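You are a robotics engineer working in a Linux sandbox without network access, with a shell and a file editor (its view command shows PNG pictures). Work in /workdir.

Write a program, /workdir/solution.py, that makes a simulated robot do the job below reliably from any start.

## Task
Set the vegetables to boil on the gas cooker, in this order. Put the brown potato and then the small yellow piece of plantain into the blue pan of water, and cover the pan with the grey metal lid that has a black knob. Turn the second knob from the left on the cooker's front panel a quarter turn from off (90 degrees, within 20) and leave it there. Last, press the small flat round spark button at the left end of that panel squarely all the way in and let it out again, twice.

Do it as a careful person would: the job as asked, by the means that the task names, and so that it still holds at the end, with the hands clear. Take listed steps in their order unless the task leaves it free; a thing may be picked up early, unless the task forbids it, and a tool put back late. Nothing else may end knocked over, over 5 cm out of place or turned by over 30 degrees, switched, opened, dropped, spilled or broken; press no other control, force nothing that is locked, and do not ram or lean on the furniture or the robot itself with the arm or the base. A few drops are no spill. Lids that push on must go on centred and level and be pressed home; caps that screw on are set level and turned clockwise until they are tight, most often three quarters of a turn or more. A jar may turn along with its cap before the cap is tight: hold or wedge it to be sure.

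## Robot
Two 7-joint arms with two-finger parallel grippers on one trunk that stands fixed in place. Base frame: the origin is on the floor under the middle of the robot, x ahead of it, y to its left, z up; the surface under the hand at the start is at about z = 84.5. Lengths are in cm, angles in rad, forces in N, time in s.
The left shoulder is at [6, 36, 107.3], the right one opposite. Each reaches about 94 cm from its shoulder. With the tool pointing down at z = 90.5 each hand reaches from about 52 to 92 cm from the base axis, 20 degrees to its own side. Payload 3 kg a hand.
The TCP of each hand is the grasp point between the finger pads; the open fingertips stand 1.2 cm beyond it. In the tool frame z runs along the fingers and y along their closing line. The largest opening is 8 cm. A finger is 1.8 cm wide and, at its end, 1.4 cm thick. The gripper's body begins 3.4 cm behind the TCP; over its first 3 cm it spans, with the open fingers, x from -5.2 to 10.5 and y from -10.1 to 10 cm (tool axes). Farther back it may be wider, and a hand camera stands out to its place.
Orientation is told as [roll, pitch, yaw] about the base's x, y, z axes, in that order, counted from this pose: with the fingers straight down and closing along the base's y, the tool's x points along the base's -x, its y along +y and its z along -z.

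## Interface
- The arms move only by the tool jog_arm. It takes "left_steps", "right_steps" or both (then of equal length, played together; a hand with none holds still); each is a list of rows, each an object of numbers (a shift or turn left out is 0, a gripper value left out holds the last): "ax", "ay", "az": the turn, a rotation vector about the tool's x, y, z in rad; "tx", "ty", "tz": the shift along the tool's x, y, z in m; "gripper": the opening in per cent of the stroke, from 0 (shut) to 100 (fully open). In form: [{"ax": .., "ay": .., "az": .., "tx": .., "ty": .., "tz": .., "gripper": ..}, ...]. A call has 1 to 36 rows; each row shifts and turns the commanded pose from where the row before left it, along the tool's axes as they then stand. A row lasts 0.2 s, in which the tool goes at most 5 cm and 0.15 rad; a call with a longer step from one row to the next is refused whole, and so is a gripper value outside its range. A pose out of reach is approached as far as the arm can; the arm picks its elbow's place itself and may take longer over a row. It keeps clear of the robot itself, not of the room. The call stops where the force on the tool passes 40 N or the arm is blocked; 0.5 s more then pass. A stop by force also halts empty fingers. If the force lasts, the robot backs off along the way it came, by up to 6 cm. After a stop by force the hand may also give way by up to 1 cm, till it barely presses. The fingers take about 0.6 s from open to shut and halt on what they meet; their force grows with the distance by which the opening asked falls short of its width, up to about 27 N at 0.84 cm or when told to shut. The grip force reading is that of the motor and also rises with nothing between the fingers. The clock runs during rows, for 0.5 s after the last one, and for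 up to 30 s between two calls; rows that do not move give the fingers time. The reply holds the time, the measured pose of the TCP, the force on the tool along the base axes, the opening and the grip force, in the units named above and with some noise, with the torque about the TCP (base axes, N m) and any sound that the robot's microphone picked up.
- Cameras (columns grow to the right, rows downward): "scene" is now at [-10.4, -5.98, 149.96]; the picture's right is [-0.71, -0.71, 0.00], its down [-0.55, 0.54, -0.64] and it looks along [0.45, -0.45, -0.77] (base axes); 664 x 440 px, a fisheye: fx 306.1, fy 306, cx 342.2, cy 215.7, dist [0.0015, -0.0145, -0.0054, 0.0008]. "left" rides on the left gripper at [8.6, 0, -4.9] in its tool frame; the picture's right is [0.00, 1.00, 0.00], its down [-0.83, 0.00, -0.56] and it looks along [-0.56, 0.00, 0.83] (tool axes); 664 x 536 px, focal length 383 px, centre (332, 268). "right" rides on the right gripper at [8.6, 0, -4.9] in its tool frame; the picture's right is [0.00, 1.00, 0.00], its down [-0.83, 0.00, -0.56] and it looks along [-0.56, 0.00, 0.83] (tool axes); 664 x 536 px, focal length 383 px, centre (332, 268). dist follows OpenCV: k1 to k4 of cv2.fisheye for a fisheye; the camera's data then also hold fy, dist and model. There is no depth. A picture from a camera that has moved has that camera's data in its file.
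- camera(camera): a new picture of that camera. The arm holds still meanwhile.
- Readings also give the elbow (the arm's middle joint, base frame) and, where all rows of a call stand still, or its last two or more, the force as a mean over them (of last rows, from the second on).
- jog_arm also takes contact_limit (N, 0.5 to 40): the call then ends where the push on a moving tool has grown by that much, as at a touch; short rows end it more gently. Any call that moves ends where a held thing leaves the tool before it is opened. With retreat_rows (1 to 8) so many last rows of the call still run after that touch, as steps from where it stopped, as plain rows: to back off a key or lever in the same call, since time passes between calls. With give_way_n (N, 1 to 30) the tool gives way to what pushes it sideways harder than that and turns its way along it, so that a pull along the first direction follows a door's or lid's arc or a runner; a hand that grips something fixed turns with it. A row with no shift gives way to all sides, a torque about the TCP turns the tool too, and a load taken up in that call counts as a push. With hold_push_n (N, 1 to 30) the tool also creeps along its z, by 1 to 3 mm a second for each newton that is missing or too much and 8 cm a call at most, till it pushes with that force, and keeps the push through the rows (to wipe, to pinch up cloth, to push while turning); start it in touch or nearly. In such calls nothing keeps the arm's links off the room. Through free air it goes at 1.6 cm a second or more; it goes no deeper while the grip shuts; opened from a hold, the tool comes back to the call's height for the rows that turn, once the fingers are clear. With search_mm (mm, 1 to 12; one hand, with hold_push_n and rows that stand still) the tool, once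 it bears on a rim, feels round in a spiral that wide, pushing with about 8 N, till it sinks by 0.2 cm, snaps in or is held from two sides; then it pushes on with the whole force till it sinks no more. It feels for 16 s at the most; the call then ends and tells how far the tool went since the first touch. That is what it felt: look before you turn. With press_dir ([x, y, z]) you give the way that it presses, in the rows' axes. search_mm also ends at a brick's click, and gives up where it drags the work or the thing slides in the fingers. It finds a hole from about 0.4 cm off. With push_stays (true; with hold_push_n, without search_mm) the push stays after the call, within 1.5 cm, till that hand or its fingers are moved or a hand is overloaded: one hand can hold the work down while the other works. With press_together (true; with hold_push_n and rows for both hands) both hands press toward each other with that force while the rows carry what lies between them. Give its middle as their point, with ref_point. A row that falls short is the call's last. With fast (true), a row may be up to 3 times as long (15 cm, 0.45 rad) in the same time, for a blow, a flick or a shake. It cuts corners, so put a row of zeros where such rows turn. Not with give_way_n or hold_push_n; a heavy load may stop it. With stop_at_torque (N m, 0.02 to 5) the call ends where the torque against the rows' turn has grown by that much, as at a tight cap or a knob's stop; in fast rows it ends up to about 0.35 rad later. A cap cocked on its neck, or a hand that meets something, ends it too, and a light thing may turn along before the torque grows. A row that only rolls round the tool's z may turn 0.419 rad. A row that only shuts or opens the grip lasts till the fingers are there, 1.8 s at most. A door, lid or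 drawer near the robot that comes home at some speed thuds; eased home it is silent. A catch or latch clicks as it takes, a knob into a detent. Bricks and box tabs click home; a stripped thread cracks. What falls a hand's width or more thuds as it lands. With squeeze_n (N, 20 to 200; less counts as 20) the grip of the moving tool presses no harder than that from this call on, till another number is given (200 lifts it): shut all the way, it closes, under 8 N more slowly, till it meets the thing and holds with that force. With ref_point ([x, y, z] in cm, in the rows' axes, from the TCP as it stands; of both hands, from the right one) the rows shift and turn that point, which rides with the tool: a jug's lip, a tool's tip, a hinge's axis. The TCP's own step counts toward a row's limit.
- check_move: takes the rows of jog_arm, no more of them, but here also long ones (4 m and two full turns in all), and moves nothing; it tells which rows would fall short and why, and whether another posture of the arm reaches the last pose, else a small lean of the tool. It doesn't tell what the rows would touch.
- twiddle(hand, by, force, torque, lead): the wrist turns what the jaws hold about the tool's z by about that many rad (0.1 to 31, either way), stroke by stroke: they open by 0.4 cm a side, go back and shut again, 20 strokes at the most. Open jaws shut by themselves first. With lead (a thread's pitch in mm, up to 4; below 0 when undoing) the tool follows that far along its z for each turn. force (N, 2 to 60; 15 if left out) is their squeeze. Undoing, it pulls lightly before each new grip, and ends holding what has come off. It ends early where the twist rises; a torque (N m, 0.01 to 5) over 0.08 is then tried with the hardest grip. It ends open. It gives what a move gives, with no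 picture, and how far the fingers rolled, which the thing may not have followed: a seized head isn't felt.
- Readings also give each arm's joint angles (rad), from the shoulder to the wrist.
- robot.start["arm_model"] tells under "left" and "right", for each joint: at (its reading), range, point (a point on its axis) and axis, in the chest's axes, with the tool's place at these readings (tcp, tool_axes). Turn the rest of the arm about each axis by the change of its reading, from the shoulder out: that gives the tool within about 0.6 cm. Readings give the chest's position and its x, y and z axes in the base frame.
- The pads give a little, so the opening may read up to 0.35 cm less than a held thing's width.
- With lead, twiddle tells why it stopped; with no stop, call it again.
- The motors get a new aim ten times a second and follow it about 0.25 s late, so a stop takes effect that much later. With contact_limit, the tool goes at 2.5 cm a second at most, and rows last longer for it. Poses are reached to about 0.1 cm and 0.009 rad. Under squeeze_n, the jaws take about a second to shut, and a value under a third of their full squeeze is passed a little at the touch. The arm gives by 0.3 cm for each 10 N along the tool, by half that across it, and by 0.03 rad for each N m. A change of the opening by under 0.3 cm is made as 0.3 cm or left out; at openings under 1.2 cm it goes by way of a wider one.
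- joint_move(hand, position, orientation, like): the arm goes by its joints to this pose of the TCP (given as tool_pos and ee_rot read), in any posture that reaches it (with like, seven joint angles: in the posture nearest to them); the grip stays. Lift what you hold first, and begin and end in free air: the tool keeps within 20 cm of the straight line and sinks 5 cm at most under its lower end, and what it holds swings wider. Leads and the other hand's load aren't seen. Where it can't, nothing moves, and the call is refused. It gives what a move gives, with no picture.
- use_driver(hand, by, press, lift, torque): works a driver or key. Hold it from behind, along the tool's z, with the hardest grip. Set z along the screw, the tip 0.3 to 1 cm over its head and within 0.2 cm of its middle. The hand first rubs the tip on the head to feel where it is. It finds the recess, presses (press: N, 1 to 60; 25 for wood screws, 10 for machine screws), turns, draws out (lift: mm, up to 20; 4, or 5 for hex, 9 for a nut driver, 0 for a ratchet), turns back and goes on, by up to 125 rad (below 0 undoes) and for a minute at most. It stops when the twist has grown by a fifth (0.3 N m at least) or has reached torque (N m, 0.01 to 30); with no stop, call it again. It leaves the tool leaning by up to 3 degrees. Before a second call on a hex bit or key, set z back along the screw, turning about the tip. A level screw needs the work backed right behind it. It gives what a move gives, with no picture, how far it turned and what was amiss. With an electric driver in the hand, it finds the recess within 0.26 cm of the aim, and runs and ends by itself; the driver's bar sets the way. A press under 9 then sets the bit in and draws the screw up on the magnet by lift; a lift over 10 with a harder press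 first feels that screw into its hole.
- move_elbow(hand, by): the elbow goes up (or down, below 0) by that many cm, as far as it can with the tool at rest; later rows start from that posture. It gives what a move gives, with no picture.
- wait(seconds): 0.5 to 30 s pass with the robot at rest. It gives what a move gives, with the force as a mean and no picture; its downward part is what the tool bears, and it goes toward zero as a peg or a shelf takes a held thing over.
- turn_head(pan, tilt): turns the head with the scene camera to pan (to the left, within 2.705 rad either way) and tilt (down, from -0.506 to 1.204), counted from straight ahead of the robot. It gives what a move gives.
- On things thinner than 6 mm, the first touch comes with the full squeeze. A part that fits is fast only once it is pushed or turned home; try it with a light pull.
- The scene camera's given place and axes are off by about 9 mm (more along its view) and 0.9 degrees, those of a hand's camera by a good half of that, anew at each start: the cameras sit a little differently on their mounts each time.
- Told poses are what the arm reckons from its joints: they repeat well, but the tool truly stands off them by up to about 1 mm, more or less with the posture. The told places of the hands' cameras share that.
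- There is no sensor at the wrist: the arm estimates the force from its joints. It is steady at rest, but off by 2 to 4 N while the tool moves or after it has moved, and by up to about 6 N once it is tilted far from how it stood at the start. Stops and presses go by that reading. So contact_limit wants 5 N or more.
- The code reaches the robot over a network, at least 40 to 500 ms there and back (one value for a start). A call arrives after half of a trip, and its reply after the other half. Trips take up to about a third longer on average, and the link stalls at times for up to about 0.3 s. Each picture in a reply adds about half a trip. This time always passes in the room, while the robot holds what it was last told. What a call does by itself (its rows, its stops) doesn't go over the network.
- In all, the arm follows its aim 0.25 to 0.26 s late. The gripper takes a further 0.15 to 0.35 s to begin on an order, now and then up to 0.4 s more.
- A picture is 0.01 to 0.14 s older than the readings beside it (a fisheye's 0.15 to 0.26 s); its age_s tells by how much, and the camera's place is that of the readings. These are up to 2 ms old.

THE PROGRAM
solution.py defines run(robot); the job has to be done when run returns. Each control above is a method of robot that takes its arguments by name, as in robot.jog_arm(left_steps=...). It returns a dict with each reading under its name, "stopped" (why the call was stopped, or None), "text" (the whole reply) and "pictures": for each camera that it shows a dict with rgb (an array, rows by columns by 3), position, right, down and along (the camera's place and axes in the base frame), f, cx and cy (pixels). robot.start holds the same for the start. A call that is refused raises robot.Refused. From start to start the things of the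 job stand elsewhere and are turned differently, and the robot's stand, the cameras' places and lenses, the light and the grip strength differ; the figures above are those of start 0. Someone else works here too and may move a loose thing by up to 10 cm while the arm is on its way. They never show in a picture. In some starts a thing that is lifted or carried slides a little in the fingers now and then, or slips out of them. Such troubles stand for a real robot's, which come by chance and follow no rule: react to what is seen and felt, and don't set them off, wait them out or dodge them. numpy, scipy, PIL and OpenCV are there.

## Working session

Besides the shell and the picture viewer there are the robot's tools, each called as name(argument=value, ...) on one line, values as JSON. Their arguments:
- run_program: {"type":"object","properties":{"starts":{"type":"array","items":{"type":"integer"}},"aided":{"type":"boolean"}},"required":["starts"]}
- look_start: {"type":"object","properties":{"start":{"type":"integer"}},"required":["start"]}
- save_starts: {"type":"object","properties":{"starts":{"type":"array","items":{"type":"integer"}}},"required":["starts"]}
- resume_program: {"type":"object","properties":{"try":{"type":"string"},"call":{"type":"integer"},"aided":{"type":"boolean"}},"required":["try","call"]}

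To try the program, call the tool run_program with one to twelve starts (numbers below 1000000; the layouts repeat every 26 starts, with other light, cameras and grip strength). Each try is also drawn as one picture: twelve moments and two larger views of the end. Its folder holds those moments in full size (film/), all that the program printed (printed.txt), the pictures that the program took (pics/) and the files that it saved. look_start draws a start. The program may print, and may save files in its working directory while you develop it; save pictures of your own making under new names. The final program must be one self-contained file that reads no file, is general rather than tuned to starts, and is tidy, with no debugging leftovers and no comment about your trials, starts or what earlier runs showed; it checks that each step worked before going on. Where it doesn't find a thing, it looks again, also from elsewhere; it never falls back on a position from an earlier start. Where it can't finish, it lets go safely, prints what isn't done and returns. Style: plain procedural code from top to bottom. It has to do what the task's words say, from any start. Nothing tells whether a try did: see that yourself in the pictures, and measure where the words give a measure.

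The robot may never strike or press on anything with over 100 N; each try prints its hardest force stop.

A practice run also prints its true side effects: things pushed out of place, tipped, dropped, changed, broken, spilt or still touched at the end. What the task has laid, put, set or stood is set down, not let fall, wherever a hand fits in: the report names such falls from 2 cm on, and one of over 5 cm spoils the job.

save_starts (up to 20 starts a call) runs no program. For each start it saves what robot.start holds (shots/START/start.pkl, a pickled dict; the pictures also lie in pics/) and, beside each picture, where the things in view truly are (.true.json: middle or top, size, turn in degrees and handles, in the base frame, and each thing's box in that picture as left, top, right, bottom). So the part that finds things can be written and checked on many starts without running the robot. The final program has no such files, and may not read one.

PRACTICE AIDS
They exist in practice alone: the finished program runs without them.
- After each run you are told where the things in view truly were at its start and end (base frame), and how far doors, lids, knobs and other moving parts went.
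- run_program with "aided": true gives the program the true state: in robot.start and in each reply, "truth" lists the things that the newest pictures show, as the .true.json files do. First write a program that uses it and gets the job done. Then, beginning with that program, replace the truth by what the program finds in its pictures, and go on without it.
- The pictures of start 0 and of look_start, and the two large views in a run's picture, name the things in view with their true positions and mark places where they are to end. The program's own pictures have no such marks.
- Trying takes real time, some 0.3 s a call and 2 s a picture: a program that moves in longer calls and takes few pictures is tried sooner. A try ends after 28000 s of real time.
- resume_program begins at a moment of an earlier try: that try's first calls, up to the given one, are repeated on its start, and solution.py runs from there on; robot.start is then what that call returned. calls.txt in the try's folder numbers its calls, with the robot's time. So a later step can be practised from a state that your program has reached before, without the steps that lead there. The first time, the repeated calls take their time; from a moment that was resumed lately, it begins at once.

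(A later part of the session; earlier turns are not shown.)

```bash
cd /workdir/dev; cat all.sh; wc -l src/*.py; cat src/g_job.py
```

```text
#!/bin/bash
cd /workdir/dev; ./mk.sh a_kin.py b_plan.py c_move.py d1_cam.py d2_hob.py d3_things.py e_ways.py g_job.py "$@"
  181 src/a_kin.py
  196 src/b_plan.py
  111 src/c_move.py
   89 src/d1_cam.py
   78 src/d2_hob.py
  142 src/d3_things.py
  172 src/e_ways.py
   45 src/f_truth.py
  406 src/g_job.py
   19 src/x_exp10.py
   82 src/x_exp3.py
   12 src/x_exp4.py
   28 src/x_exp5.py
   13 src/x_exp6.py
   20 src/x_exp7.py
   23 src/x_exp8.py
   20 src/x_exp9.py
   53 src/z_debug.py
 1690 total
# ---------------------------------------------------------------- finding things

# Places in the cooker's frame from over which the hands see the counter and then the hob.
SEARCH_POINTS = [(12, 36, 97), (32, 37, 97), (8, 54, 97), (38, 6, 97), (38, -16, 97), (16, -16, 97), (18, 2, 97)]


def first_pictures(world):
    """Yields the hands' pictures of the start, then others with each hand swung outward."""
    for hand in HANDS:
        picture = world["robot"].start["pictures"][hand]
        world["mounts"][hand].append(camera_mount(picture))
        yield develop(picture, world["mounts"][hand][0])
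    for hand in HANDS[::-1]:
        position, axes = tool_pose(world, hand)
        for angle in (0.6, 1.2):
            jog(world, hand, [(position, turn(-MIRROR[hand][1] * angle * UP) @ axes)])
            yield snap(world, hand)


def notice(world, picture, names):
    """Notes the places of those of some things that a picture shows where they weren't known to be."""
    for name in names:
        place = pan_rim(picture) if name == "pan" else glimpse(world, picture, name)
        if place is not None and (name not in world["things"] or apart(place, world["things"][name]["place"]) > 1.5):
            world["things"][name] = dict(place=place)


def search(world, name):
    """Yields where a thing is supposed to be; while it isn't there, looks over the worktops for it."""
    for point in [None] + 2 * SEARCH_POINTS[::1 if name in ("potato", "plantain") else -1]:
        way = point and reach(world, top_views(to_base(world, point), HANDS, spread=0))
        if way:
            notice(world, snap(world, way["hand"]), missing(world))
        if name in world["things"]:
            yield world["things"][name]["place"]
            del world["things"][name]
    raise RuntimeError(f"the {name} was not found")


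def survey(world):
    """Finds the cooker, and roughly where the loose things are."""
    pictures, hobs = [], []
    for picture in first_pictures(world):
        pictures.append(picture)
        hobs.append(find_hob(picture))
        score, world["origin"], world["axes"] = max(hobs, key=lambda hob: hob[0])
        if score > 0.19 and len(pictures) > 1:
            break
    if score < 0.11:
        del world["origin"]
        raise RuntimeError("the cooker was not found")
    for picture in pictures[::-1]:
        notice(world, picture, missing(world))
    for name in missing(world):
        next(search(world, name))


def reach_view(world, views, hands):
    """Brings one of some hands, or else any hand, to one of the views that a function gives for them."""
    return reach(world, views(hands)) or reach(world, views(HANDS))


def look_round(world, place, hands):
    """Yields pictures of a place from three sides above it."""
    way = reach_view(world, lambda choice: top_views(place, choice), hands)
    for pose in way["poses"] if way else ():
        jog(world, way["hand"], [pose], step=4.0)
        yield snap(world, way["hand"])


def inspect(world, name, place, hands):
    """Measures a thing that should be near a place, noting its neighbours; gives None if it isn't there."""
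    for _ in range(4):
        sightings = []
        for picture in look_round(world, place, hands):
            notice(world, picture, {"pan", "potato", "plantain"} - {name, *world["in pan"]})
            sightings.append(sight(world, picture, name, place))
            if not sightings[-1] or apart(sightings[-1]["place"], place) > 3.5:
                break
        sightings = [seen for seen in sightings if seen]
        whole = [seen for seen in sightings if seen["outline"] is not None]
        thing = measure(name, whole) if len(whole) == 3 else None
        if thing or not sightings:
            return thing
        place = world["things"][name]["place"] = sightings[-1]["place"]
    return None


def locate(world, name, ways):
    """Finds and measures a thing, with the hand that is best placed for the given ways to take it."""
    for place in search(world, name):
        ranked = ranked_ways(world, ways(world, name), opening=APPROACH_GAP[name], ignore=(name, "other arm"))
        thing = inspect(world, name, place, [ranked[0]["hand"]] if ranked else HANDS)
        if thing:
            world["things"][name] = thing
            return


def view_pan(world):
    """Measures the pan from above, and notes which vegetables lie in it."""
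    for place in search(world, "pan"):
        for _ in range(2):
            pictures = list(look_round(world, place, HANDS))
            rims = [rim for rim in map(pan_rim, pictures) if rim is not None]
            if not rims:
                break
            aimed, place = place, np.mean(rims, axis=0)
            if len(rims) > 1 and apart(aimed, place) < 3.0:
                world["things"]["pan"] = dict(place=place, handle=pan_handle(pictures, place))
                for name, picture in itertools.product(("potato", "plantain"), pictures):
                    seen = glimpse(world, picture, name)
                    if seen is not None and over_pan(world, seen):
                        world["in pan"][name] = seen
                return


def over_pan(world, place):
    return apart(place, world["things"]["pan"]["place"]) < PAN_RADIUS


def still_there(world, hand, name):
    """Whether a look from the hand shows the thing where it was measured."""
    place = world["things"][name]["place"]
    seen = sight(world, snap(world, hand), name, place)
    if seen and np.linalg.norm(np.cross(unit(seen["place"] - seen["eye"]), place - seen["eye"])) > 0.25 * WIDTH[name]:
        world["things"][name] = dict(place=seen["place"])
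        return False
    return bool(seen)


# ---------------------------------------------------------------- taking and letting go

def holds(world):
    """Whether the thing that was taken is still between the fingers."""
    hand, name = world["held"]["hand"], world["held"]["name"]
    if name == "plantain":
        return plantain_in_hand(world, hand)
    return finger_gap(world, hand) > 0.6 * WIDTH[name]


def close_gently(world, hand):
    """Closes on the soft plantain to a little under its width, or else its height, which holds it lightly."""
    for size in (WIDTH["plantain"], 2 * (LOOKS["plantain"][0] - COUNTER_TOP)):
        set_fingers(world, hand, size - 0.62)
        if note(world, world["robot"].wait(seconds=0.8))[hand + "_grip_force"] > 2.0:
            return


def take(world, name, ways):
    """Grips a measured thing in the best of some ways; gives that way, or None with the hand clear again."""
    way = reach(world, ways, opening=APPROACH_GAP[name], ignore=(name,))
    if not way or not still_there(world, way["hand"], name):
        return None
    hand, (above, grip) = way["hand"], way["poses"][:2]
    world["held"] = dict(hand=hand, name=name, above=above, grip=grip, place=world["things"][name]["place"])
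    set_fingers(world, hand, APPROACH_GAP[name])
    if (not jog(world, hand, [backed(grip, 5)]) and still_there(world, hand, name)
            and not jog(world, hand, [grip], step=0.4, contact_limit=7)):
        if name == "plantain":
            close_gently(world, hand)
        else:
            set_fingers(world, hand, 0)
        if not jog(world, hand, [shifted(grip, 0.8 * UP)], step=0.4) and holds(world):
            del world["things"][name]
            return way
    release(world, above, world["things"][name]["place"])
    return None


def release(world, clear, place):
    """Opens the fingers and takes them to a clear pose, noting the place where the thing should be now."""
    hand, name = world["held"]["hand"], world["held"]["name"]
    world["held"] = None
    world["things"][name] = dict(place=place)
    set_fingers(world, hand, max(finger_gap(world, hand), WIDTH[name]) + 1.0)
    jog(world, hand, [clear], step=2.0)
    set_fingers(world, hand, OPEN)


def carry(world, poses, step=1.5, **options):
    """Takes the held thing through poses; tells whether it is still held. If not, the hand is made free."""
    hand = world["held"]["hand"]
    if poses:
        jog(world, hand, poses, step=step, **options)
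    if holds(world):
        return True
    position, axes = tool_pose(world, hand)
    release(world, (at_height(position, max(position[2], PAN_RIM + 3)), axes),
            at_height(position, world["held"]["place"][2]))
    return False


def load_fit(world):
    """How a hand with its load is to be fitted into the room."""
    hand, name = world["held"]["hand"], world["held"]["name"]
    return dict(opening=finger_gap(world, hand), load=min(WIDTH[name] / 2, 2.2))


def put_back(world):
    """Sets the held thing down where it was taken."""
    held = world["held"]
    reach(world, [dict(hand=held["hand"], poses=[shifted(held["grip"], 4 * UP), held["grip"]], cost=0)], **load_fit(world))
    if carry(world, [held["grip"]], step=0.4, contact_limit=7):
        release(world, held["above"], held["place"])


# ---------------------------------------------------------------- the vegetables

def vegetable_ways(world, name):
    """Grips of a vegetable, each with the added cost of reaching into the pan with that hand."""
    ways = []
    for hand in HANDS:
        drops = ranked_ways(world, pan_drops(world, name, [hand]), opening=WIDTH[name], ignore=("pan", name, "other arm"))
        if drops:
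            ways += [dict(way, cost=way["cost"] + drops[0]["cost"]) for way in vegetable_grips(world, name, [hand])]
    return ways


def draw_nearer(world):
    """Sets a poorly gripped thing down again where it is easier to reach; tells whether there is such a spot."""
    held = world["held"]
    for shift, _ in sorted(nearer_spots(world, held["hand"], held["place"]), key=lambda spot: spot[1]):
        over, down, clear = (shifted(pose, shift) for pose in (tool_pose(world, held["hand"]), held["grip"], held["above"]))
        if np.isfinite(can_jog(world, held["hand"], [over, down, clear], opening=OPEN)):
            if carry(world, [over], step=0.8) and carry(world, [down], step=0.3, contact_limit=7):
                release(world, clear, held["place"] + shift)
            return True
    return False


def lower_into_pan(world):
    """Carries the held vegetable into the pan and lets it go there, or else puts it back."""
    hand, name, pan = world["held"]["hand"], world["held"]["name"], world["things"]["pan"]
    for _ in range(3):
        way = reach(world, pan_drops(world, name, [hand]), ignore=("pan",),
                    opening=finger_gap(world, hand), load=SHAPES[name][0][0])
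        if not carry(world, []):
            return
        rim = pan_rim(snap(world, hand)) if way else None
        if rim is None:
            break
        if apart(rim, pan["place"]) > 1.3:
            pan["place"] = rim
            continue
        over, low = way["poses"]
        jog(world, hand, [(at_height(low[0], PAN_RIM + 3.5), low[1])], step=1.5)
        jog(world, hand, [low], step=0.4, contact_limit=7)
        if tool_pose(world, hand)[0][2] < PAN_RIM - 1.0:
            release(world, over, at_height(low[0], LOOKS[name][0]))
            return
        jog(world, hand, [over])
    put_back(world)
    del pan["handle"]


def put_in_pan(world, name):
    nearer = 0
    for _ in range(10):
        if "handle" not in world["things"]["pan"] or over_pan(world, world["things"][name]["place"]):
            view_pan(world)
        if name not in world["in pan"]:
            locate(world, name, vegetable_ways)
            if over_pan(world, world["things"][name]["place"]):
                world["in pan"][name] = world["things"][name]["place"]
        if name in world["in pan"]:
            del world["things"][name]
            return
        way = "handle" in world["things"]["pan"] and take(world, name, vegetable_ways(world, name))
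        if way and not way["firm"] and nearer < 2 and draw_nearer(world):
            nearer += 1
        elif way and carry(world, way["poses"][2:]):
            lower_into_pan(world)
    raise RuntimeError(f"the {name} could not be put into the pan")


# ---------------------------------------------------------------- the lid

def move_lid(world):
    """Takes the measured lid by its knob and sets it on the pan, or back if it doesn't come to rest there."""
    way = take(world, "lid", lid_ways(world, "lid"))
    if not way:
        del world["things"]["pan"]["handle"]
        return
    above, grip, raised, free, high, over, low, clear = way["poses"]
    if not (carry(world, [raised, free, high, over]) and carry(world, [low], step=0.2, contact_limit=6)):
        return
    if tool_pose(world, way["hand"])[0][2] > low[0][2] + 0.25:
        release(world, clear, world["things"]["pan"]["place"] + LID_KNOB_RISE * UP)
    elif carry(world, [over, high, free, raised]) and carry(world, [grip], step=0.2, contact_limit=6):
        release(world, above, world["held"]["place"])
        view_pan(world)


def cover_pan(world):
    for _ in range(7):
        locate(world, "lid", lid_ways)
        if "handle" not in world["things"]["pan"]:
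            view_pan(world)
        knob, rim = world["things"]["lid"]["place"], world["things"]["pan"]["place"]
        if apart(knob, rim) < 0.8 and abs(knob[2] - PAN_RIM - LID_KNOB_RISE) < 1.0:
            return
        move_lid(world)
    raise RuntimeError("the lid could not be set on the pan")


# ---------------------------------------------------------------- the panel

def view_panel(world, hands):
    """Measures the panel from close by and gives the second knob's angle, clockwise from off."""
    for v in (6, 3, 9, 0):
        way = reach_view(world, lambda choice: panel_views(world, to_base(world, KNOB + [0, v, 0]), choice), hands)
        angle = read_panel(world, snap(world, way["hand"])) if way else None
        if angle is not None:
            return angle
    raise RuntimeError("the cooker's knobs were not found")


def turn_knob(world):
    ranked = ranked_ways(world, knob_ways(world, 0.0, np.pi / 2), opening=None, ignore=("other arm",))
    hands = [ranked[0]["hand"]] if ranked else HANDS
    for _ in range(5):
        angle = view_panel(world, hands)
        if abs(angle - np.pi / 2) < np.radians(9):
            return
        way = reach(world, knob_ways(world, angle, np.pi / 2 - angle), opening=None)
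        if not way:
            continue
        hand, (before, grip, half, turned, after) = way["hand"], way["poses"]
        set_fingers(world, hand, 2.6)
        if jog(world, hand, [grip], step=0.3, contact_limit=9) or set_fingers(world, hand, 0, squeeze_n=20) < 0.5:
            after = before
        elif jog(world, hand, [half, turned], step_turn=0.1, stop_at_torque=1.5):
            after = backed(tool_pose(world, hand), 2.4)
        set_fingers(world, hand, 2.6)
        jog(world, hand, [after], step=1.0)
        set_fingers(world, hand, OPEN)
    raise RuntimeError("the knob could not be set to a quarter turn")


def press_once(world, hand, near):
    """Pushes the button in small steps till it clicks, then on to its stop, and lets it out.

    Tells whether it clicked.
    """
    inward, robot = world["axes"] @ PANEL_IN, world["robot"]
    jog(world, hand, [near], step=1.0)
    step = dict(zip(("tx", "ty", "tz"), (0.0018 * inward @ near[1]).tolist()))
    idle = np.array(world["readings"][hand + "_contact_force"])
    clicked = False
    for _ in range(12):
        reply = note(world, robot.jog_arm(**{hand + "_steps": [step, {}]}))
        clicked = "heard: click" in reply["text"]
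        if clicked or reply["stopped"] or (idle - reply[hand + "_contact_force"]) @ inward > 22:
            break
    if clicked:
        note(world, robot.jog_arm(**{hand + "_steps": [step] * 3 + [{}] * 2}))
    jog(world, hand, [shifted(near, -1.0 * inward)], step=1.0)
    return clicked


def press_button(world):
    presses = 0
    for _ in range(4):
        way = reach(world, button_ways(world), opening=None)
        if way:
            hand, (before, near, _) = way["hand"], way["poses"]
            set_fingers(world, hand, 0)
            while presses < 2 and press_once(world, hand, near):
                presses += 1
            jog(world, hand, [before])
            set_fingers(world, hand, OPEN)
            if presses == 2:
                return
        view_panel(world, HANDS)
    raise RuntimeError(f"the button clicked {presses} times out of two")


# ---------------------------------------------------------------- the job

def let_go(world):
    """Sets down what is still held and takes the hands out of the way."""
    if world["held"]:
        put_back(world)
    for hand in HANDS:
        park(world, hand, joints(world, OTHER[hand]))


def run(robot):
    world = {"robot": robot, "readings": robot.start, "random": np.random.default_rng(0),
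             "mounts": {hand: [] for hand in HANDS}, "things": {}, "in pan": {}, "parked": set(), "held": None}
    steps = [("finding the things", survey, ()),
             ("potato into the pan", put_in_pan, ("potato",)),
             ("plantain into the pan", put_in_pan, ("plantain",)),
             ("lid on the pan", cover_pan, ()),
             ("knob a quarter turn", turn_knob, ()),
             ("spark button twice", press_button, ())]
    for index, (_, step, arguments) in enumerate(steps):
        try:
            step(world, *arguments)
        except (RuntimeError, robot.Refused) as problem:
            print(f"Stopped: {problem}. Not done: {', '.join(title for title, _, _ in steps[index:])}.")
            break
    else:
        print("All steps are done.")
    if "origin" in world:
        let_go(world)
```

```bash
cd /workdir/dev; cat src/d1_cam.py src/d3_things.py
```

```text
# ---------------------------------------------------------------- the hands' cameras

CAMERA_PLACE = np.array([8.6, 0.0, -4.9])     # in the tool's frame, as are its right, down and along
CAMERA_AXES = np.array([(0.0, 1.0, 0.0), (-0.8269, 0.0, -0.5623), (-0.5623, 0.0, 0.8269)]).T
MOUNT_PLAY = np.array([0.3, 0.3, 0.6, 0.006, 0.006, 0.006])

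# Two outer edges of an open finger's black tip, from end to end in the tool's frame.
FINGER_EDGES = np.array([((0.88, 4.98, 0.65), (0.88, 4.98, -0.65)), ((0.65, 4.78, -0.62), (-0.55, 4.78, -0.62))])


def remounted(picture, position, axes, mount):
    """The picture as taken from a camera pose that is shifted and turned a little in its own axes."""
    return dict(picture, position=position + axes @ mount[:3], axes=axes @ turn(mount[3:]))


def project(picture, points):
    """The columns and rows at which points show; far outside the picture for points behind the camera."""
    local = (points - picture["position"]) @ picture["axes"]
    slopes = np.where(local[..., 2:] > 1, local[..., :2] / np.maximum(local[..., 2:], 1), 50)
    return picture["f"] * slopes + [picture["cx"] - 0.5, picture["cy"] - 0.5]


def sight_lines(picture, pixels):
    slopes = (pixels - np.array([picture["cx"] - 0.5, picture["cy"] - 0.5])) / picture["f"]
    return np.concatenate([slopes, np.ones_like(slopes[..., :1])], -1) @ picture["axes"].T


def on_level(picture, lines, z):
    """Where lines of sight meet a height; very far off for those that don't go down."""
    return picture["position"] + lines * (z - picture["position"][2]) / np.minimum(lines[..., 2:], -1e-3)


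def level_grid(middle, half, step):
    """A square table of points round a middle, with x along its rows and y along its columns."""
    offsets = np.arange(-half, half + step / 2, step)
    return middle + np.stack([*np.meshgrid(offsets, offsets), np.zeros((len(offsets),) * 2)], -1)


def values_at(image, pixels):
    """An image's values at a table of columns and rows, with NaN outside it."""
    return cv2.remap(image, pixels.astype(np.float32), None, cv2.INTER_LINEAR, borderValue=(np.nan,) * 4)


def steepest_rise(profiles, offsets):
    """For each row of values: the offset at which it rises most steeply, and that slope."""
    slopes = gaussian_filter1d(np.nan_to_num(np.gradient(profiles, offsets, axis=1)), 2, axis=1)
    return offsets[slopes.argmax(1)], slopes.max(1)


def camera_mount(picture):
    """How a hand's camera is shifted and turned on its mount, from the open fingers in its picture."""
    grey = gaussian_filter(picture["rgb"].mean(2, dtype=np.float32), 0.7)
    edges = np.array([np.linspace(*edge * [1, side, 1], 40)[::side] for side in (-1, 1) for edge in FINGER_EDGES])
    points, ahead = edges.reshape(-1, 3), np.gradient(edges, axis=1).reshape(-1, 3)

    def outline(mount, shifts=0.0):
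        view = remounted(picture, CAMERA_PLACE, CAMERA_AXES, mount)
        pixels = project(view, points - shifts)
        return pixels, unit(project(view, points - shifts + ahead) - pixels)[..., ::-1] * [1, -1]

    shifts = np.array(list(itertools.product(*[np.arange(-1.2, 1.21, 0.1)] * 2, np.arange(-2.4, 2.41, 0.2))))
    pixels, normals = outline(np.zeros(6), (shifts @ CAMERA_AXES.T)[:, None])
    contrast = values_at(grey, pixels + 4 * normals) - values_at(grey, pixels - 4 * normals)
    mount = np.r_[shifts[np.nan_to_num(np.clip(contrast, -50, 80), nan=30).mean(1).argmax()], 0, 0, 0]
    for span in (8, 3):
        pixels, normals = outline(mount)
        offsets = np.arange(-span, span + 0.1, 0.2)
        found, slope = steepest_rise(values_at(grey, pixels[:, None] + offsets[:, None] * normals[:, None]), offsets)
        seen = pixels + found[:, None] * normals
        mount = least_squares(lambda x: np.r_[dot(seen - outline(x)[0], normals)[slope > 10] / 0.4, x / MOUNT_PLAY],
                              mount, loss="soft_l1", x_scale=MOUNT_PLAY).x
    return mount


def develop(picture, mount, opening=OPEN):
    """Adds the camera's true pose to a picture, and its red, green and blue on a scale of ratios of light."""
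    smooth = cv2.GaussianBlur(picture["rgb"].astype(np.float32), (0, 0), 0.8)
    tones = np.log((smooth + 6) / (280 - smooth))
    fingers = round(170 + 21 * (OPEN - opening))
    tones[385:, :fingers] = tones[385:, -fingers:] = np.nan
    axes = np.stack([picture["right"], picture["down"], picture["along"]], 1)
    return remounted(dict(picture, tones=tones), np.array(picture["position"]), axes, mount)


def snap(world, hand):
    picture, mounts = world["robot"].camera(camera=hand)["pictures"][hand], world["mounts"][hand]
    if finger_gap(world, hand) > OPEN - 0.05 and len(mounts) < 7:
        mounts.append(camera_mount(picture))
    return develop(picture, np.median(mounts, axis=0), finger_gap(world, hand))
# ---------------------------------------------------------------- seeing the loose things

PAN_RADIUS, PAN_RIM, LID_KNOB_RISE = 6.9, 96.1, 4.1
WIDTH = {"potato": 5.6, "plantain": 3.7, "lid": 3.2}       # the lid is known by its knob

# The height of a thing's middle on a worktop, a radius within it, one beyond it and its least contrast in tint.
LOOKS = {"potato": (91.2, 1.6, 5.4, 0.3), "plantain": (89.9, 0.9, 3.1, 0.6), "lid": (91.7, 0.9, 2.5, 1.2)}
RISE = {"potato": 0.7, "plantain": -0.2, "lid": 0.1}        # of a thing's middle over that of its outlines
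AROUND = heading(np.linspace(0, 2 * np.pi, 72, endpoint=False))


def tint(world, picture, name):
    """An image that is high where a picture has the colour of a thing; the orange floor is blanked."""
    red, green, blue = np.moveaxis(picture["tones"], -1, 0)
    if name == "lid":
        return -(red + green + blue) / 3
    lines = sight_lines(picture, np.moveaxis(np.indices(red.shape)[::-1], 0, -1))
    counter, hob = (to_cooker(world, on_level(picture, lines, z)) for z in (COUNTER_TOP, 84))
    worktop = (counter[..., 0] > -1) & (counter[..., 1] > 27) | (hob[..., 0] > 3) & (np.abs(hob[..., 1] + 5) < 24)
    if name == "plantain":
        return np.minimum(green - blue, 0.75 * (red - blue)) * worktop
    return (red - blue) * (worktop & (green - (red + blue) / 2 < 0.25))


def view_grid(picture, z, step):
    """The points of a level table that show in a picture, with their columns and rows."""
    aim = on_level(picture, picture["axes"][:, 2], z)
    grid = level_grid(aim, min(1.1 * np.linalg.norm(aim - picture["position"]), 50), step)
    return grid, project(picture, grid)


def glimpse(world, picture, name, near=None):
    """The place over a worktop where a patch of a thing's colour and size stands out most, or None.

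    If a place is given, patches count the more the nearer they are to it.
    """
    height, inner, outer, least = LOOKS[name]
    grid, pixels = view_grid(picture, height if near is None else near[2], 0.25)
    scale = picture["f"] / np.linalg.norm(grid - picture["position"], axis=-1, keepdims=True)
    image = cv2.GaussianBlur(tint(world, picture, name), (0, 0), 1.5)
    inside, outside = (np.array([values_at(image, pixels + radius * scale * way[:2]) for way in AROUND[::4]])
                       for radius in (inner, outer))
    contrasts = np.sort(np.minimum(inside - outside, 1.8), axis=0)
    scores = np.nan_to_num(contrasts[1:5].mean(0) - 0.1 * np.ptp(inside, axis=0)) * np.isfinite(contrasts[10])
    local = to_cooker(world, grid)
    scores *= (scores > least) & (box_distance(local * [1, 1, 0.5], WORKTOPS) < 0) & (box_distance(local, FURNITURE) > 0)
    if near is not None:
        scores /= 10 + np.linalg.norm(grid - near, axis=-1)
    return grid.reshape(-1, 3)[scores.argmax()] if scores.any() else None


def sight(world, picture, name, near):
    """Where a thing's middle shows at the height of a place, with its outline if all of it shows; or None."""
    place = glimpse(world, picture, name, near)
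    if place is None:
        return None
    image, (_, inner, outer, _) = tint(world, picture, name), LOOKS[name]
    radii = np.arange(inner, outer, 0.03)
    for _ in range(2):
        line = unit(place - picture["position"])
        across = unit(np.cross(picture["axes"][:, 1], line))
        ways = AROUND[:, :2] @ np.array([across, np.cross(line, across)])
        profiles = values_at(image, project(picture, place + radii[:, None] * ways[:, None]))
        if np.isnan(profiles[:, len(radii) // 2]).any():
            return dict(place=place, outline=None, eye=picture["position"])
        low, high = np.nanpercentile(profiles[:, -8:], 70), np.percentile(profiles[:, :4], 15)
        within = np.clip((profiles - low) / (high - low), 0.3, 0.7)
        extent = median_filter(steepest_rise(-within, radii)[0], 5, mode="wrap")
        middle = 2 / 3 * extent ** 3 @ ways / (extent ** 2).sum()
        place = on_level(picture, place + middle - picture["position"], near[2])
    return dict(place=place, outline=extent[:, None] * ways - middle, eye=picture["position"])


def widths_and_slants(place, sightings):
    """A thing's width along each level heading, and how far from opposite the fingers would touch it there."""
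    rises, spans = [], []
    for seen in sightings:
        line = seen["place"] - seen["eye"]
        rises.append(-AROUND @ line / line[2])
        outline = seen["outline"] * (place[2] - seen["eye"][2]) / line[2]
        spans.append(np.ptp(outline @ unit(AROUND + rises[-1][:, None] * UP).T, axis=0))
    spans, rise = gaussian_filter1d(spans, 2, mode="wrap"), np.mean(rises, axis=0)
    upward = ((rises - rise) * spans).sum(0) / ((rises - rise) ** 2).sum(0)
    widths = spans.mean(0) - upward * rise
    sideways = (np.roll(widths, 1) - np.roll(widths, -1)) * len(AROUND) / (4 * np.pi)
    return widths, np.hypot(upward, sideways) / widths


def measure(name, sightings):
    """A thing's place, and the heading to close along if that matters, from three sightings that agree; or None."""
    eyes = np.array([seen["eye"] for seen in sightings])
    lines = unit(np.array([seen["place"] for seen in sightings]) - eyes)
    across = np.eye(3) - lines[:, :, None] * lines[:, None]
    place = np.linalg.solve(across.sum(0), np.einsum("nij,nj->i", across, eyes))
    misfit = np.linalg.norm(np.cross(lines, place - eyes), axis=1).max()
    widths, slants = widths_and_slants(place, sightings)
    if misfit > 0.7 or not 85 < place[2] < 103 or not 0.65 < widths.min() / WIDTH[name] < 1.3:
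        return None
    closing = None
    if name == "potato":
        closing = 2 * np.pi * (slants + 0.15 * widths).argmin() / len(AROUND)
    elif name == "plantain" and widths.min() < WIDTH[name] - 0.35:
        closing = 2 * np.pi * widths.argmin() / len(AROUND) + np.pi / 2
    return dict(place=place + RISE[name] * UP, closing=closing)


def pan_rim(picture):
    """The middle of the pan's blue rim, or None where it doesn't show."""
    grid, pixels = view_grid(picture, PAN_RIM, 0.15)
    blue = picture["tones"][..., 2] - picture["tones"][..., 0]
    level = np.nan_to_num(np.clip(values_at(blue, pixels), 0, 0.6))
    rings = (cv2.dilate(level, np.ones((3, 3))), PAN_RADIUS + 0.1), (-level, PAN_RADIUS - 0.7)
    scores = sum(np.roll(image, -np.round(radius / 0.15 * way[1::-1]).astype(int), (0, 1))
                 for way in AROUND[::2] for image, radius in rings)
    place = grid.reshape(-1, 3)[scores.argmax()]
    radii = PAN_RADIUS + np.arange(-0.9, 0.7, 0.02)
    extent, slope = steepest_rise(values_at(blue, project(picture, place + radii[:, None] * AROUND[:, None])), radii)
    edge = (place + extent[:, None] * AROUND)[:, :2]
    fit = least_squares(lambda x: np.where(slope > 0.8, np.linalg.norm(edge - x, axis=1) - PAN_RADIUS, 1), place[:2],
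                        loss="cauchy", f_scale=0.1)
    return at_height(fit.x, PAN_RIM) if (np.abs(fit.fun) < 0.2).sum() > 26 else None


def pan_handle(pictures, rim):
    """The heading of the pan's handle: a bright stem and then a black bar."""
    ways = heading(np.radians(np.arange(0, 360, 2.0)))[:, None]
    spine, scores = rim - 0.8 * UP + np.arange(8.5, 20, 0.5)[:, None] * ways, 0
    for picture in pictures:
        light = np.array([values_at(picture["tones"].mean(2), project(picture, spine + side * np.cross(UP, ways)))
                          for side in (-1.6, -0.7, 0, 0.7, 1.6)])
        contrasts = np.minimum(light[0], light[4]) - light[1:4].mean(0)
        contrasts[:, :4] = light[1:4, :, :2].max((0, 2))[:, None] - light[1:4, :, 4:8].mean(0) - 0.5
        scores += np.nan_to_num(np.clip(contrasts, -0.6, 1.0)).sum(1)
    return ways[gaussian_filter1d(scores, 1, mode="wrap").argmax(), 0]


def plantain_in_hand(world, hand):
    position, axes = tool_pose(world, hand)
    picture = snap(world, hand)
    pixels = project(picture, position + level_grid(0, 0.7, 0.1) @ picture["axes"].T + 0.8 * axes[:, 2])
    red, green, blue = np.median(values_at(picture["tones"], pixels), axis=(0, 1))
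    return green - blue > 0.8 and green - (red + blue) / 2 > 0.1
```

```bash
cd /workdir/dev; cat src/e_ways.py src/c_move.py; cat src/z_debug.py; cat r2.py
```

```text
# ---------------------------------------------------------------- ways to take and place things

# Radius and height over the thing's place of the upright cylinders that cover it.
SHAPES = {"potato": ((3.7, 2.9),), "plantain": ((1.9, 1.5),), "pan": ((7.1, 0.0),), "lid": ((8.3, -2.0), (1.6, 0.6))}
HANDLE_REACH, LID_RADIUS = 20.0, 8.3
APPROACH_GAP = {"potato": 8.0, "plantain": 6.0, "lid": 5.5}


def hand_axes(closing, pitch=0.0, roll=0.0):
    """Fingers down and closing along a heading, then leant about that line and across it."""
    return turn(UP * (closing - np.pi / 2)) @ TOOL_DOWN @ turn([0, pitch, 0]) @ turn([roll, 0, 0])


def bearing(hand, point):
    offset = point - SHOULDER * MIRROR[hand]
    return np.arctan2(offset[1], offset[0])


def leanings(hand, point, closing, pitches):
    """Tool axes that close along a heading and lean back toward the hand's shoulder, with their pitch."""
    side = np.sign(heading(bearing(hand, point)) @ hand_axes(closing)[:, 0])
    return [(hand_axes(closing, side * pitch), pitch) for pitch in np.radians(pitches)]


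def viewing_pose(eye, target, down):
    """The tool pose that has its camera at the eye, aimed at the target, with the picture's down toward `down`."""
    along = unit(target - eye)
    right = unit(np.cross(down, along))
    axes = np.stack([right, np.cross(along, right), along], 1) @ CAMERA_AXES.T
    return eye - axes @ CAMERA_PLACE, axes


def top_views(target, hands, spread=6.0):
    """Ways to see a place from three sides above it or, with no spread, just once."""
    ways = []
    for hand in hands:
        outward = bearing(hand, target)
        for height, back in itertools.product((19, 16), (0, 4, 8, 12)):
            for angle in outward + np.radians(range(0, 360, 45)):
                eye = target + height * UP - back * heading(outward)
                poses = [viewing_pose(eye + shift, target + 0.6 * shift - heading(angle), -heading(angle))
                         for shift in spread * heading(angle + np.radians([60, -60, 180]))]
                ways.append(dict(hand=hand, poses=poses if spread else poses[:1], cost=0.5 * (back + 19 - height)))
    return ways


def panel_views(world, target, hands):
    ways = []
    for hand in hands:
        for rise in np.radians([35, 45, 55]):
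            for side in np.radians([0, -20, 20]):
                eye = target + 21 * world["axes"] @ (np.sin(rise) * UP - np.cos(rise) * heading(side))
                for down in (UP, -UP):
                    ways.append(dict(hand=hand, poses=[viewing_pose(eye, target, down)], cost=3 * rise + 3 * abs(side)))
    return ways


def vegetable_grips(world, name, hands):
    thing, ways = world["things"][name], []
    for hand in hands:
        outward = bearing(hand, thing["place"])
        spare, shorts = (0.0, (0.0, 0.7, 1.3)) if name == "potato" else (0.95, (0.0,))
        if thing.get("closing") is not None:
            turns = np.radians([0, -15, 15, -30, 30, -45, 45, -65, 65, 90])
            closings = [(thing["closing"] + t + flip, abs(t)) for t in turns for flip in (0, np.pi)]
        else:
            closings = [(outward + t, 0.0) for t in np.radians(range(0, 360, 30))]
        for closing, askew in closings:
            for axes, pitch in leanings(hand, thing["place"], closing, (0, 10, 20, 30, 38, 46, 54)):
                for short in shorts:
                    grip = backed((thing["place"], axes), spare + short)
                    lifted = shifted(grip, 6 * UP - 4 * np.sin(pitch) * heading(outward))
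                    ways.append(dict(hand=hand, poses=[backed(grip, 9), grip, lifted], firm=not short and askew < 0.3,
                                     cost=7 * askew ** 2 + 4 * pitch ** 2 + 2 * pitch + 6 * short))
    return ways


def nearer_spots(world, hand, place):
    """Level shifts from a place to spots on the counter nearer to a hand's shoulder, with their costs."""
    shifts = []
    for u, v in itertools.product(range(8, 36, 3), (34, 37, 40)):
        shift = to_base(world, (u, v, place[2])) - place
        gain = -shift @ heading(bearing(hand, place))
        crowding = sum(max(10 - apart(place + shift, thing["place"]), 0) for thing in world["things"].values())
        if gain > 3:
            shifts.append((shift, crowding + 0.2 * np.linalg.norm(shift) - 0.5 * min(gain, 14)))
    return shifts


def pan_drops(world, name, hands):
    """Ways to lower a vegetable into the pan, off its middle, till the hand is just over the rim."""
    rim, ways = world["things"]["pan"]["place"], []
    for hand in hands:
        for closing in np.radians(range(0, 360, 20)):
            for side in (-1, 1):
                spot = rim + side * (2.0 if name == "potato" else 3.0) * heading(closing + np.pi / 2)
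                crowding = sum(3 * max(5.0 - apart(spot, place), 0) for place in world["in pan"].values())
                for axes, pitch in leanings(hand, spot, closing, (0, 6, 12, 18, 24)):
                    low = (spot - (3.2 * np.cos(pitch) - 2.9 * np.sin(pitch)) * UP, axes)
                    ways.append(dict(hand=hand, poses=[(spot + 6.5 * UP, axes), low], cost=14 * pitch + crowding))
    return ways


def lid_slides(world):
    """Level shifts that bring the lid out from under the pan's handle, shortest first."""
    knob, pan = world["things"]["lid"]["place"], world["things"]["pan"]
    rim = pan["place"]
    tip = rim + HANDLE_REACH * pan.get("handle", 0)
    slides = np.array([np.zeros(3)] + [length * heading(angle) for length in (2, 3.5, 5, 6.5)
                                       for angle in np.radians(range(0, 360, 15))])
    body, handle = [(*rim[:2], *rim[:2], 7.1, 0, 200)], [(*rim[:2], *tip[:2], 1.3, 0, 200)]
    free = slab_distance(knob + slides, body + handle) > LID_RADIUS + 1.0
    away = slab_distance(knob + slides / 2, body) > min(LID_RADIUS + 1.0, slab_distance(knob, body))
    fitting = slides[free & (away | ~slides.any(1))]
    return fitting if len(fitting) and knob[2] < PAN_RIM else slides[:1]


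def lid_ways(world, name):
    knob, rim, ways = world["things"][name]["place"], world["things"]["pan"]["place"], []
    for hand in HANDS:
        outward = heading(bearing(hand, knob))
        slide = min(lid_slides(world), key=lambda slide: np.linalg.norm(slide) + 1.5 * slide @ outward)
        for closing, short in itertools.product(np.radians(np.arange(0, 360, 7.5)), (0.3, 0.7)):
            for axes, pitch in leanings(hand, knob, closing, (0, 8, 14, 19, 24, 29, 35, 42)):
                grip = (knob + short * UP, axes)
                free = shifted(grip, 1.2 * UP + slide)
                high, over = ((at_height(place, PAN_RIM + 6.2 + short), axes) for place in (free[0], rim))
                poses = [backed(grip, 8), grip, shifted(grip, 1.2 * UP), free, high, over,
                         shifted(over, -3.5 * UP), backed(over, 1.0)]
                ways.append(dict(hand=hand, poses=poses, cost=8 * pitch ** 2 + 3 * pitch + 6 * (short - 0.3)))
    return ways


def panel_axes(world, roll, pitch=0.0, swing=0.0):
    """Fingers into the panel and closing level, rolled clockwise, then leant about and across the closing line."""
    inward, left = world["axes"] @ PANEL_IN, world["axes"][:, 1]
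    square = np.stack([np.cross(left, inward), left, inward], 1)
    return square @ turn([0, 0, roll]) @ turn([0, pitch, 0]) @ turn([swing, 0, 0])


def panel_leans(world):
    """Small turns that raise a hand at the panel or swing it sideways, with their angles."""
    inward, left = world["axes"] @ PANEL_IN, world["axes"][:, 1]
    return [(np.eye(3), 0.0)] + [(turn(lean * turn(inward * side) @ left), lean)
                                 for lean in np.radians([6, 10, 14, 19, 25]) for side in np.radians(range(-90, 91, 30))]


def knob_ways(world, now, by):
    inward, ways = world["axes"] @ PANEL_IN, []
    for hand in HANDS:
        for lean, angle in panel_leans(world):
            middle = to_base(world, KNOB) - (1.6 + 1.6 * angle) * inward
            for flip in (0, np.pi):
                arc = [(middle, lean @ panel_axes(world, now + flip + share * by)) for share in (0, 0.5, 1)]
                before, after = (shifted(backed(pose, 2.4), 12 * (inward @ pose[1][:, 0]) * pose[1][:, 0])
                                 for pose in (arc[0], arc[-1]))
                ways.append(dict(hand=hand, poses=[before, *arc, after], cost=25 * angle ** 2 + 4 * angle))
    return ways


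def button_ways(world):
    inward, ways = world["axes"] @ PANEL_IN, []
    for hand in HANDS:
        for roll in np.radians(range(0, 360, 20)):
            for pitch in np.radians([0, -10, 10, -20, 20, -30, 30]):
                axes = panel_axes(world, roll, pitch)
                touch = (to_base(world, BUTTON) - 1.2 * axes[:, 2], axes)
                poses = [shifted(touch, depth * inward) for depth in (-3, -0.6, 0.4)]
                ways.append(dict(hand=hand, poses=poses, cost=30 * pitch ** 2 + 6 * abs(pitch)))
    return ways


# ---------------------------------------------------------------- moving

def note(world, reply):
    world["readings"] = reply
    return reply


def joints(world, hand):
    return np.array(world["readings"][hand + "_joint angles"])


def tool_pose(world, hand):
    axes = Rotation.from_euler("xyz", world["readings"][hand + "_ee_rot"]).as_matrix() @ TOOL_DOWN
    return np.array(world["readings"][hand + "_tool_pos"]), axes


def finger_gap(world, hand):
    return world["readings"][hand + "_gripper_width"]


def shifted(pose, shift):
    return pose[0] + shift, pose[1]


def backed(pose, distance):
    return shifted(pose, -distance * pose[1][:, 2])


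def jog(world, hand, poses, step=3.0, step_turn=0.12, **options):
    """Takes the tool through poses in straight lines; tells why it was stopped, or None."""
    path = [tool_pose(world, hand)]
    path += subdivided(path + list(poses), step, step_turn)
    rows = [dict(zip(("tx", "ty", "tz", "ax", "ay", "az"),
                     np.r_[(b[0] - a[0]) @ a[1] / 100, turn_between(a[1], b[1]) @ a[1]].tolist()))
            for a, b in zip(path, path[1:])]
    for first in range(0, len(rows), 36):
        reply = note(world, world["robot"].jog_arm(**{hand + "_steps": rows[first:first + 36]}, **options))
        if reply["stopped"]:
            return reply["stopped"]
    return "fell short" if np.linalg.norm(tool_pose(world, hand)[0] - path[-1][0]) > 0.7 else None


def set_fingers(world, hand, opening, **options):
    rows = [{"gripper": float(np.clip(100 * opening / OPEN, 0, 100))}]
    note(world, world["robot"].jog_arm(**{hand + "_steps": rows}, **options))
    return finger_gap(world, hand)


def travel(world, hand, goal, **fit):
    """Takes an arm to a posture by short joint moves; tells whether it arrived."""
    path = route(world, hand, goal, **fit)
    for start, end in zip([joints(world, hand), *path], path):
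        for q in np.linspace(start, end, int(np.abs(end - start).max() / 0.7) + 2)[1:]:
            origins, axes = link_frames(hand, q)
            orientation = Rotation.from_matrix(axes[0, 7] @ TOOL_DOWN).as_euler("xyz")
            try:
                reply = world["robot"].joint_move(hand=hand, position=origins[0, 7].tolist(),
                                                  orientation=orientation.tolist(), like=q.tolist())
            except world["robot"].Refused:
                return False
            if note(world, reply)["stopped"]:
                return False
    return bool(path)


def can_jog(world, hand, poses, **fit):
    """The cost of jogging through poses from where the arm stands."""
    return track_strain(world, hand, joints(world, hand)[None], [tool_pose(world, hand)] + list(poses), **fit)[0]


def park(world, hand, coming):
    """Folds an arm away from the work, the furniture and the postures that the other arm is to come to."""
    q = np.array([(swing, lean, 0, fold, 0, wrist, -0.8) for swing in np.linspace(-2.4, 1.2, 19)
                  for lean, fold, wrist in ((-0.5, 2.6, 1.3), (-0.9, 2.7, 1.4), (-0.9, 2.7, 0.8))])
    q = np.vstack([joints(world, hand), q])
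    balls = arm_balls(hand, q)[0]
    gap = (arm_distance(balls, OTHER[hand], coming) - RADII).min(1)
    if hand in world["parked"] and gap[0] > min(6, gap.max() - 0.5):
        return
    away = box_distance(to_cooker(world, balls[:, MOVING]), np.array([(-30, 50, -30, 50, 0, 130)])) - RADII[MOVING]
    cost = 0.6 * np.linalg.norm(q - q[0], axis=1) - 0.9 * np.minimum(away, 12).mean(1) + np.maximum(8 - gap, 0) ** 2
    cost += strain(clearance(world, hand, q) - 2, joint_margin(q))
    for best in np.argsort(cost)[:min(4, np.isfinite(cost).sum())]:
        if best == 0 or travel(world, hand, q[best]):
            world["parked"].add(hand)
            return


def reach(world, ways, **fit):
    """Brings a hand to the first pose of the best way, able to jog through the rest; gives that way, or None."""
    ways = [dict(way, cost=way["cost"] + (way["hand"] in world["parked"])) for way in ways]
    alone = dict(fit, ignore=(*fit.get("ignore", ()), "other arm"))
    passing = dict(fit, ignore=(), opening=OPEN if fit.get("opening") is None else fit["opening"])
    for way in ranked_ways(world, ways, **alone)[:4]:
        hand, poses = way["hand"], way["poses"]
        park(world, OTHER[hand], follow(hand, way["q"][None], poses[:1] + subdivided(poses, 4.0, 0.2))[0][:, 0])
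        cost, q = best_posture(world, hand, poses, **fit)
        if np.isinf(cost):
            continue
        world["parked"].discard(hand)
        if max(can_jog(world, hand, poses, **fit), can_jog(world, hand, poses[:1], **passing)) < cost + 1.0:
            arrived = not jog(world, hand, poses[:1], step=2.0 if world["held"] else 4.0)
        else:
            arrived = travel(world, hand, q, **passing)
        if arrived and np.isfinite(can_jog(world, hand, poses, **fit)):
            return way
        if world["held"] and not holds(world):
            break
    return None




import pickle, sys, time, traceback
_plain_run = run
_DEBUG = {"shots": [], "log": None, "world": None, "skip": set()}
def _say(*a):
    if _DEBUG["log"] is None: _DEBUG["log"] = open("log.txt", "w")
    print(*a, file=_DEBUG["log"], flush=True)
def _stack():
    return ">".join(f.name for f in traceback.extract_stack() if f.filename.endswith("solution.py") and not f.name.startswith(("_", "<")) and f.name not in ("run", "call", "traced"))
class _Spy:
    def __init__(self, robot): self._r = robot; self.start = robot.start; self.Refused = robot.Refused; self.n = 0; self.h = "left"
    def __getattr__(self, name):
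        def call(**k):
            w = _DEBUG["world"]
            try: r = getattr(self._r, name)(**k)
            except self.Refused as e: _say("  REFUSED", name, _stack(), e, k.get("hand"), np.round(k.get("like", 0), 2).tolist(), [joints(w, h).round(2).tolist() for h in HANDS]); raise
            self.n += 1
            if name == "camera":
                c = k["camera"]; p = r["pictures"][c]
                state = {x: w.get(x) for x in ("origin", "axes", "mounts")}; state["things"] = {n: dict(t) for n, t in w["things"].items()}
                _DEBUG["shots"].append(dict(n=self.n, tag=_stack(), hand=c, pic={x: y for x, y in p.items() if x != "rgb"}, png=cv2.imencode(".png", p["rgb"])[1], truth=r.get("truth"), state=state,
                                            r={x: y for x, y in w["readings"].items() if x not in ("pictures", "truth", "text")}))
                _say(self.n, "pic", len(_DEBUG["shots"]) - 1, c, _stack())
            else:
                h = k.get("hand") or ("left" if "left_steps" in k else "right" if "right_steps" in k else self.h); self.h = h
                heard = [l for l in r["text"].split("\n") if l.startswith("heard")]
                tcp = np.round(to_cooker(w, np.array(r[h + "_tool_pos"])), 1).tolist() if "origin" in w else r[h + "_tool_pos"]
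                _say(self.n, "t%.0f" % r["time"], name[:5], h[0], _stack().split(">", 1)[-1], tcp, "w", r[h + "_gripper_width"], r[h + "_grip_force"], "F", r[h + "_contact_force"], *heard, "STOP " + r["stopped"][:110] if r["stopped"] else "")
            return r
        return call
def _trace(name):
    f = globals()[name]
    def traced(*a, **k):
        t = time.process_time(); out = f(*a, **k); w = _DEBUG["world"]
        def short(x):
            if isinstance(x, dict): return {n: short(v) for n, v in x.items() if n in ("hand", "cost", "total", "place", "closing", "score", "misfit", "firm", "potato", "plantain")}
            if isinstance(x, (list, tuple)): return [short(v) for v in x]
            if isinstance(x, np.ndarray) and x.shape == (3,) and x[2] > 50 and "origin" in w: return np.round(to_cooker(w, x), 2).tolist()
            if isinstance(x, np.ndarray): return np.round(x, 2).tolist()
            return round(float(x), 2) if isinstance(x, (float, np.floating)) else x
        _say("   =", name, *[x for x in a if isinstance(x, str)], "->", short(out), "cpu %.1f" % (time.process_time() - t)); return out
    globals()[name] = traced
for _n in "reach measure glimpse sight still_there pan_rim pan_handle read_panel plantain_in_hand find_hob".split():
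    if _n in globals(): _trace(_n)
_plain_survey = survey
def survey(world):
    _DEBUG["world"] = world; _plain_survey(world); _say("   = origin", world["origin"], np.degrees(np.arctan2(world["axes"][1, 0], world["axes"][0, 0])))
def run(robot):
    try: _plain_run(_Spy(robot))
    finally:
        start = {k: v for k, v in robot.start.items()}
        pickle.dump(dict(shots=_DEBUG["shots"], start=start), open("data.pkl", "wb"))
import shots, sheet, sys, cv2
name=sys.argv[1]; d=shots.run(name); idx=list(map(int,sys.argv[2].split(',')))
sheet.sheet([shots.pic(d['shots'][i])['rgb'][...,::-1].copy() for i in idx],'/workdir/view/a.png',int(sys.argv[3]) if len(sys.argv)>3 else 3,int(sys.argv[4]) if len(sys.argv)>4 else 480,[f"{i} {d['shots'][i]['tag'][-30:]}" for i in idx])
```

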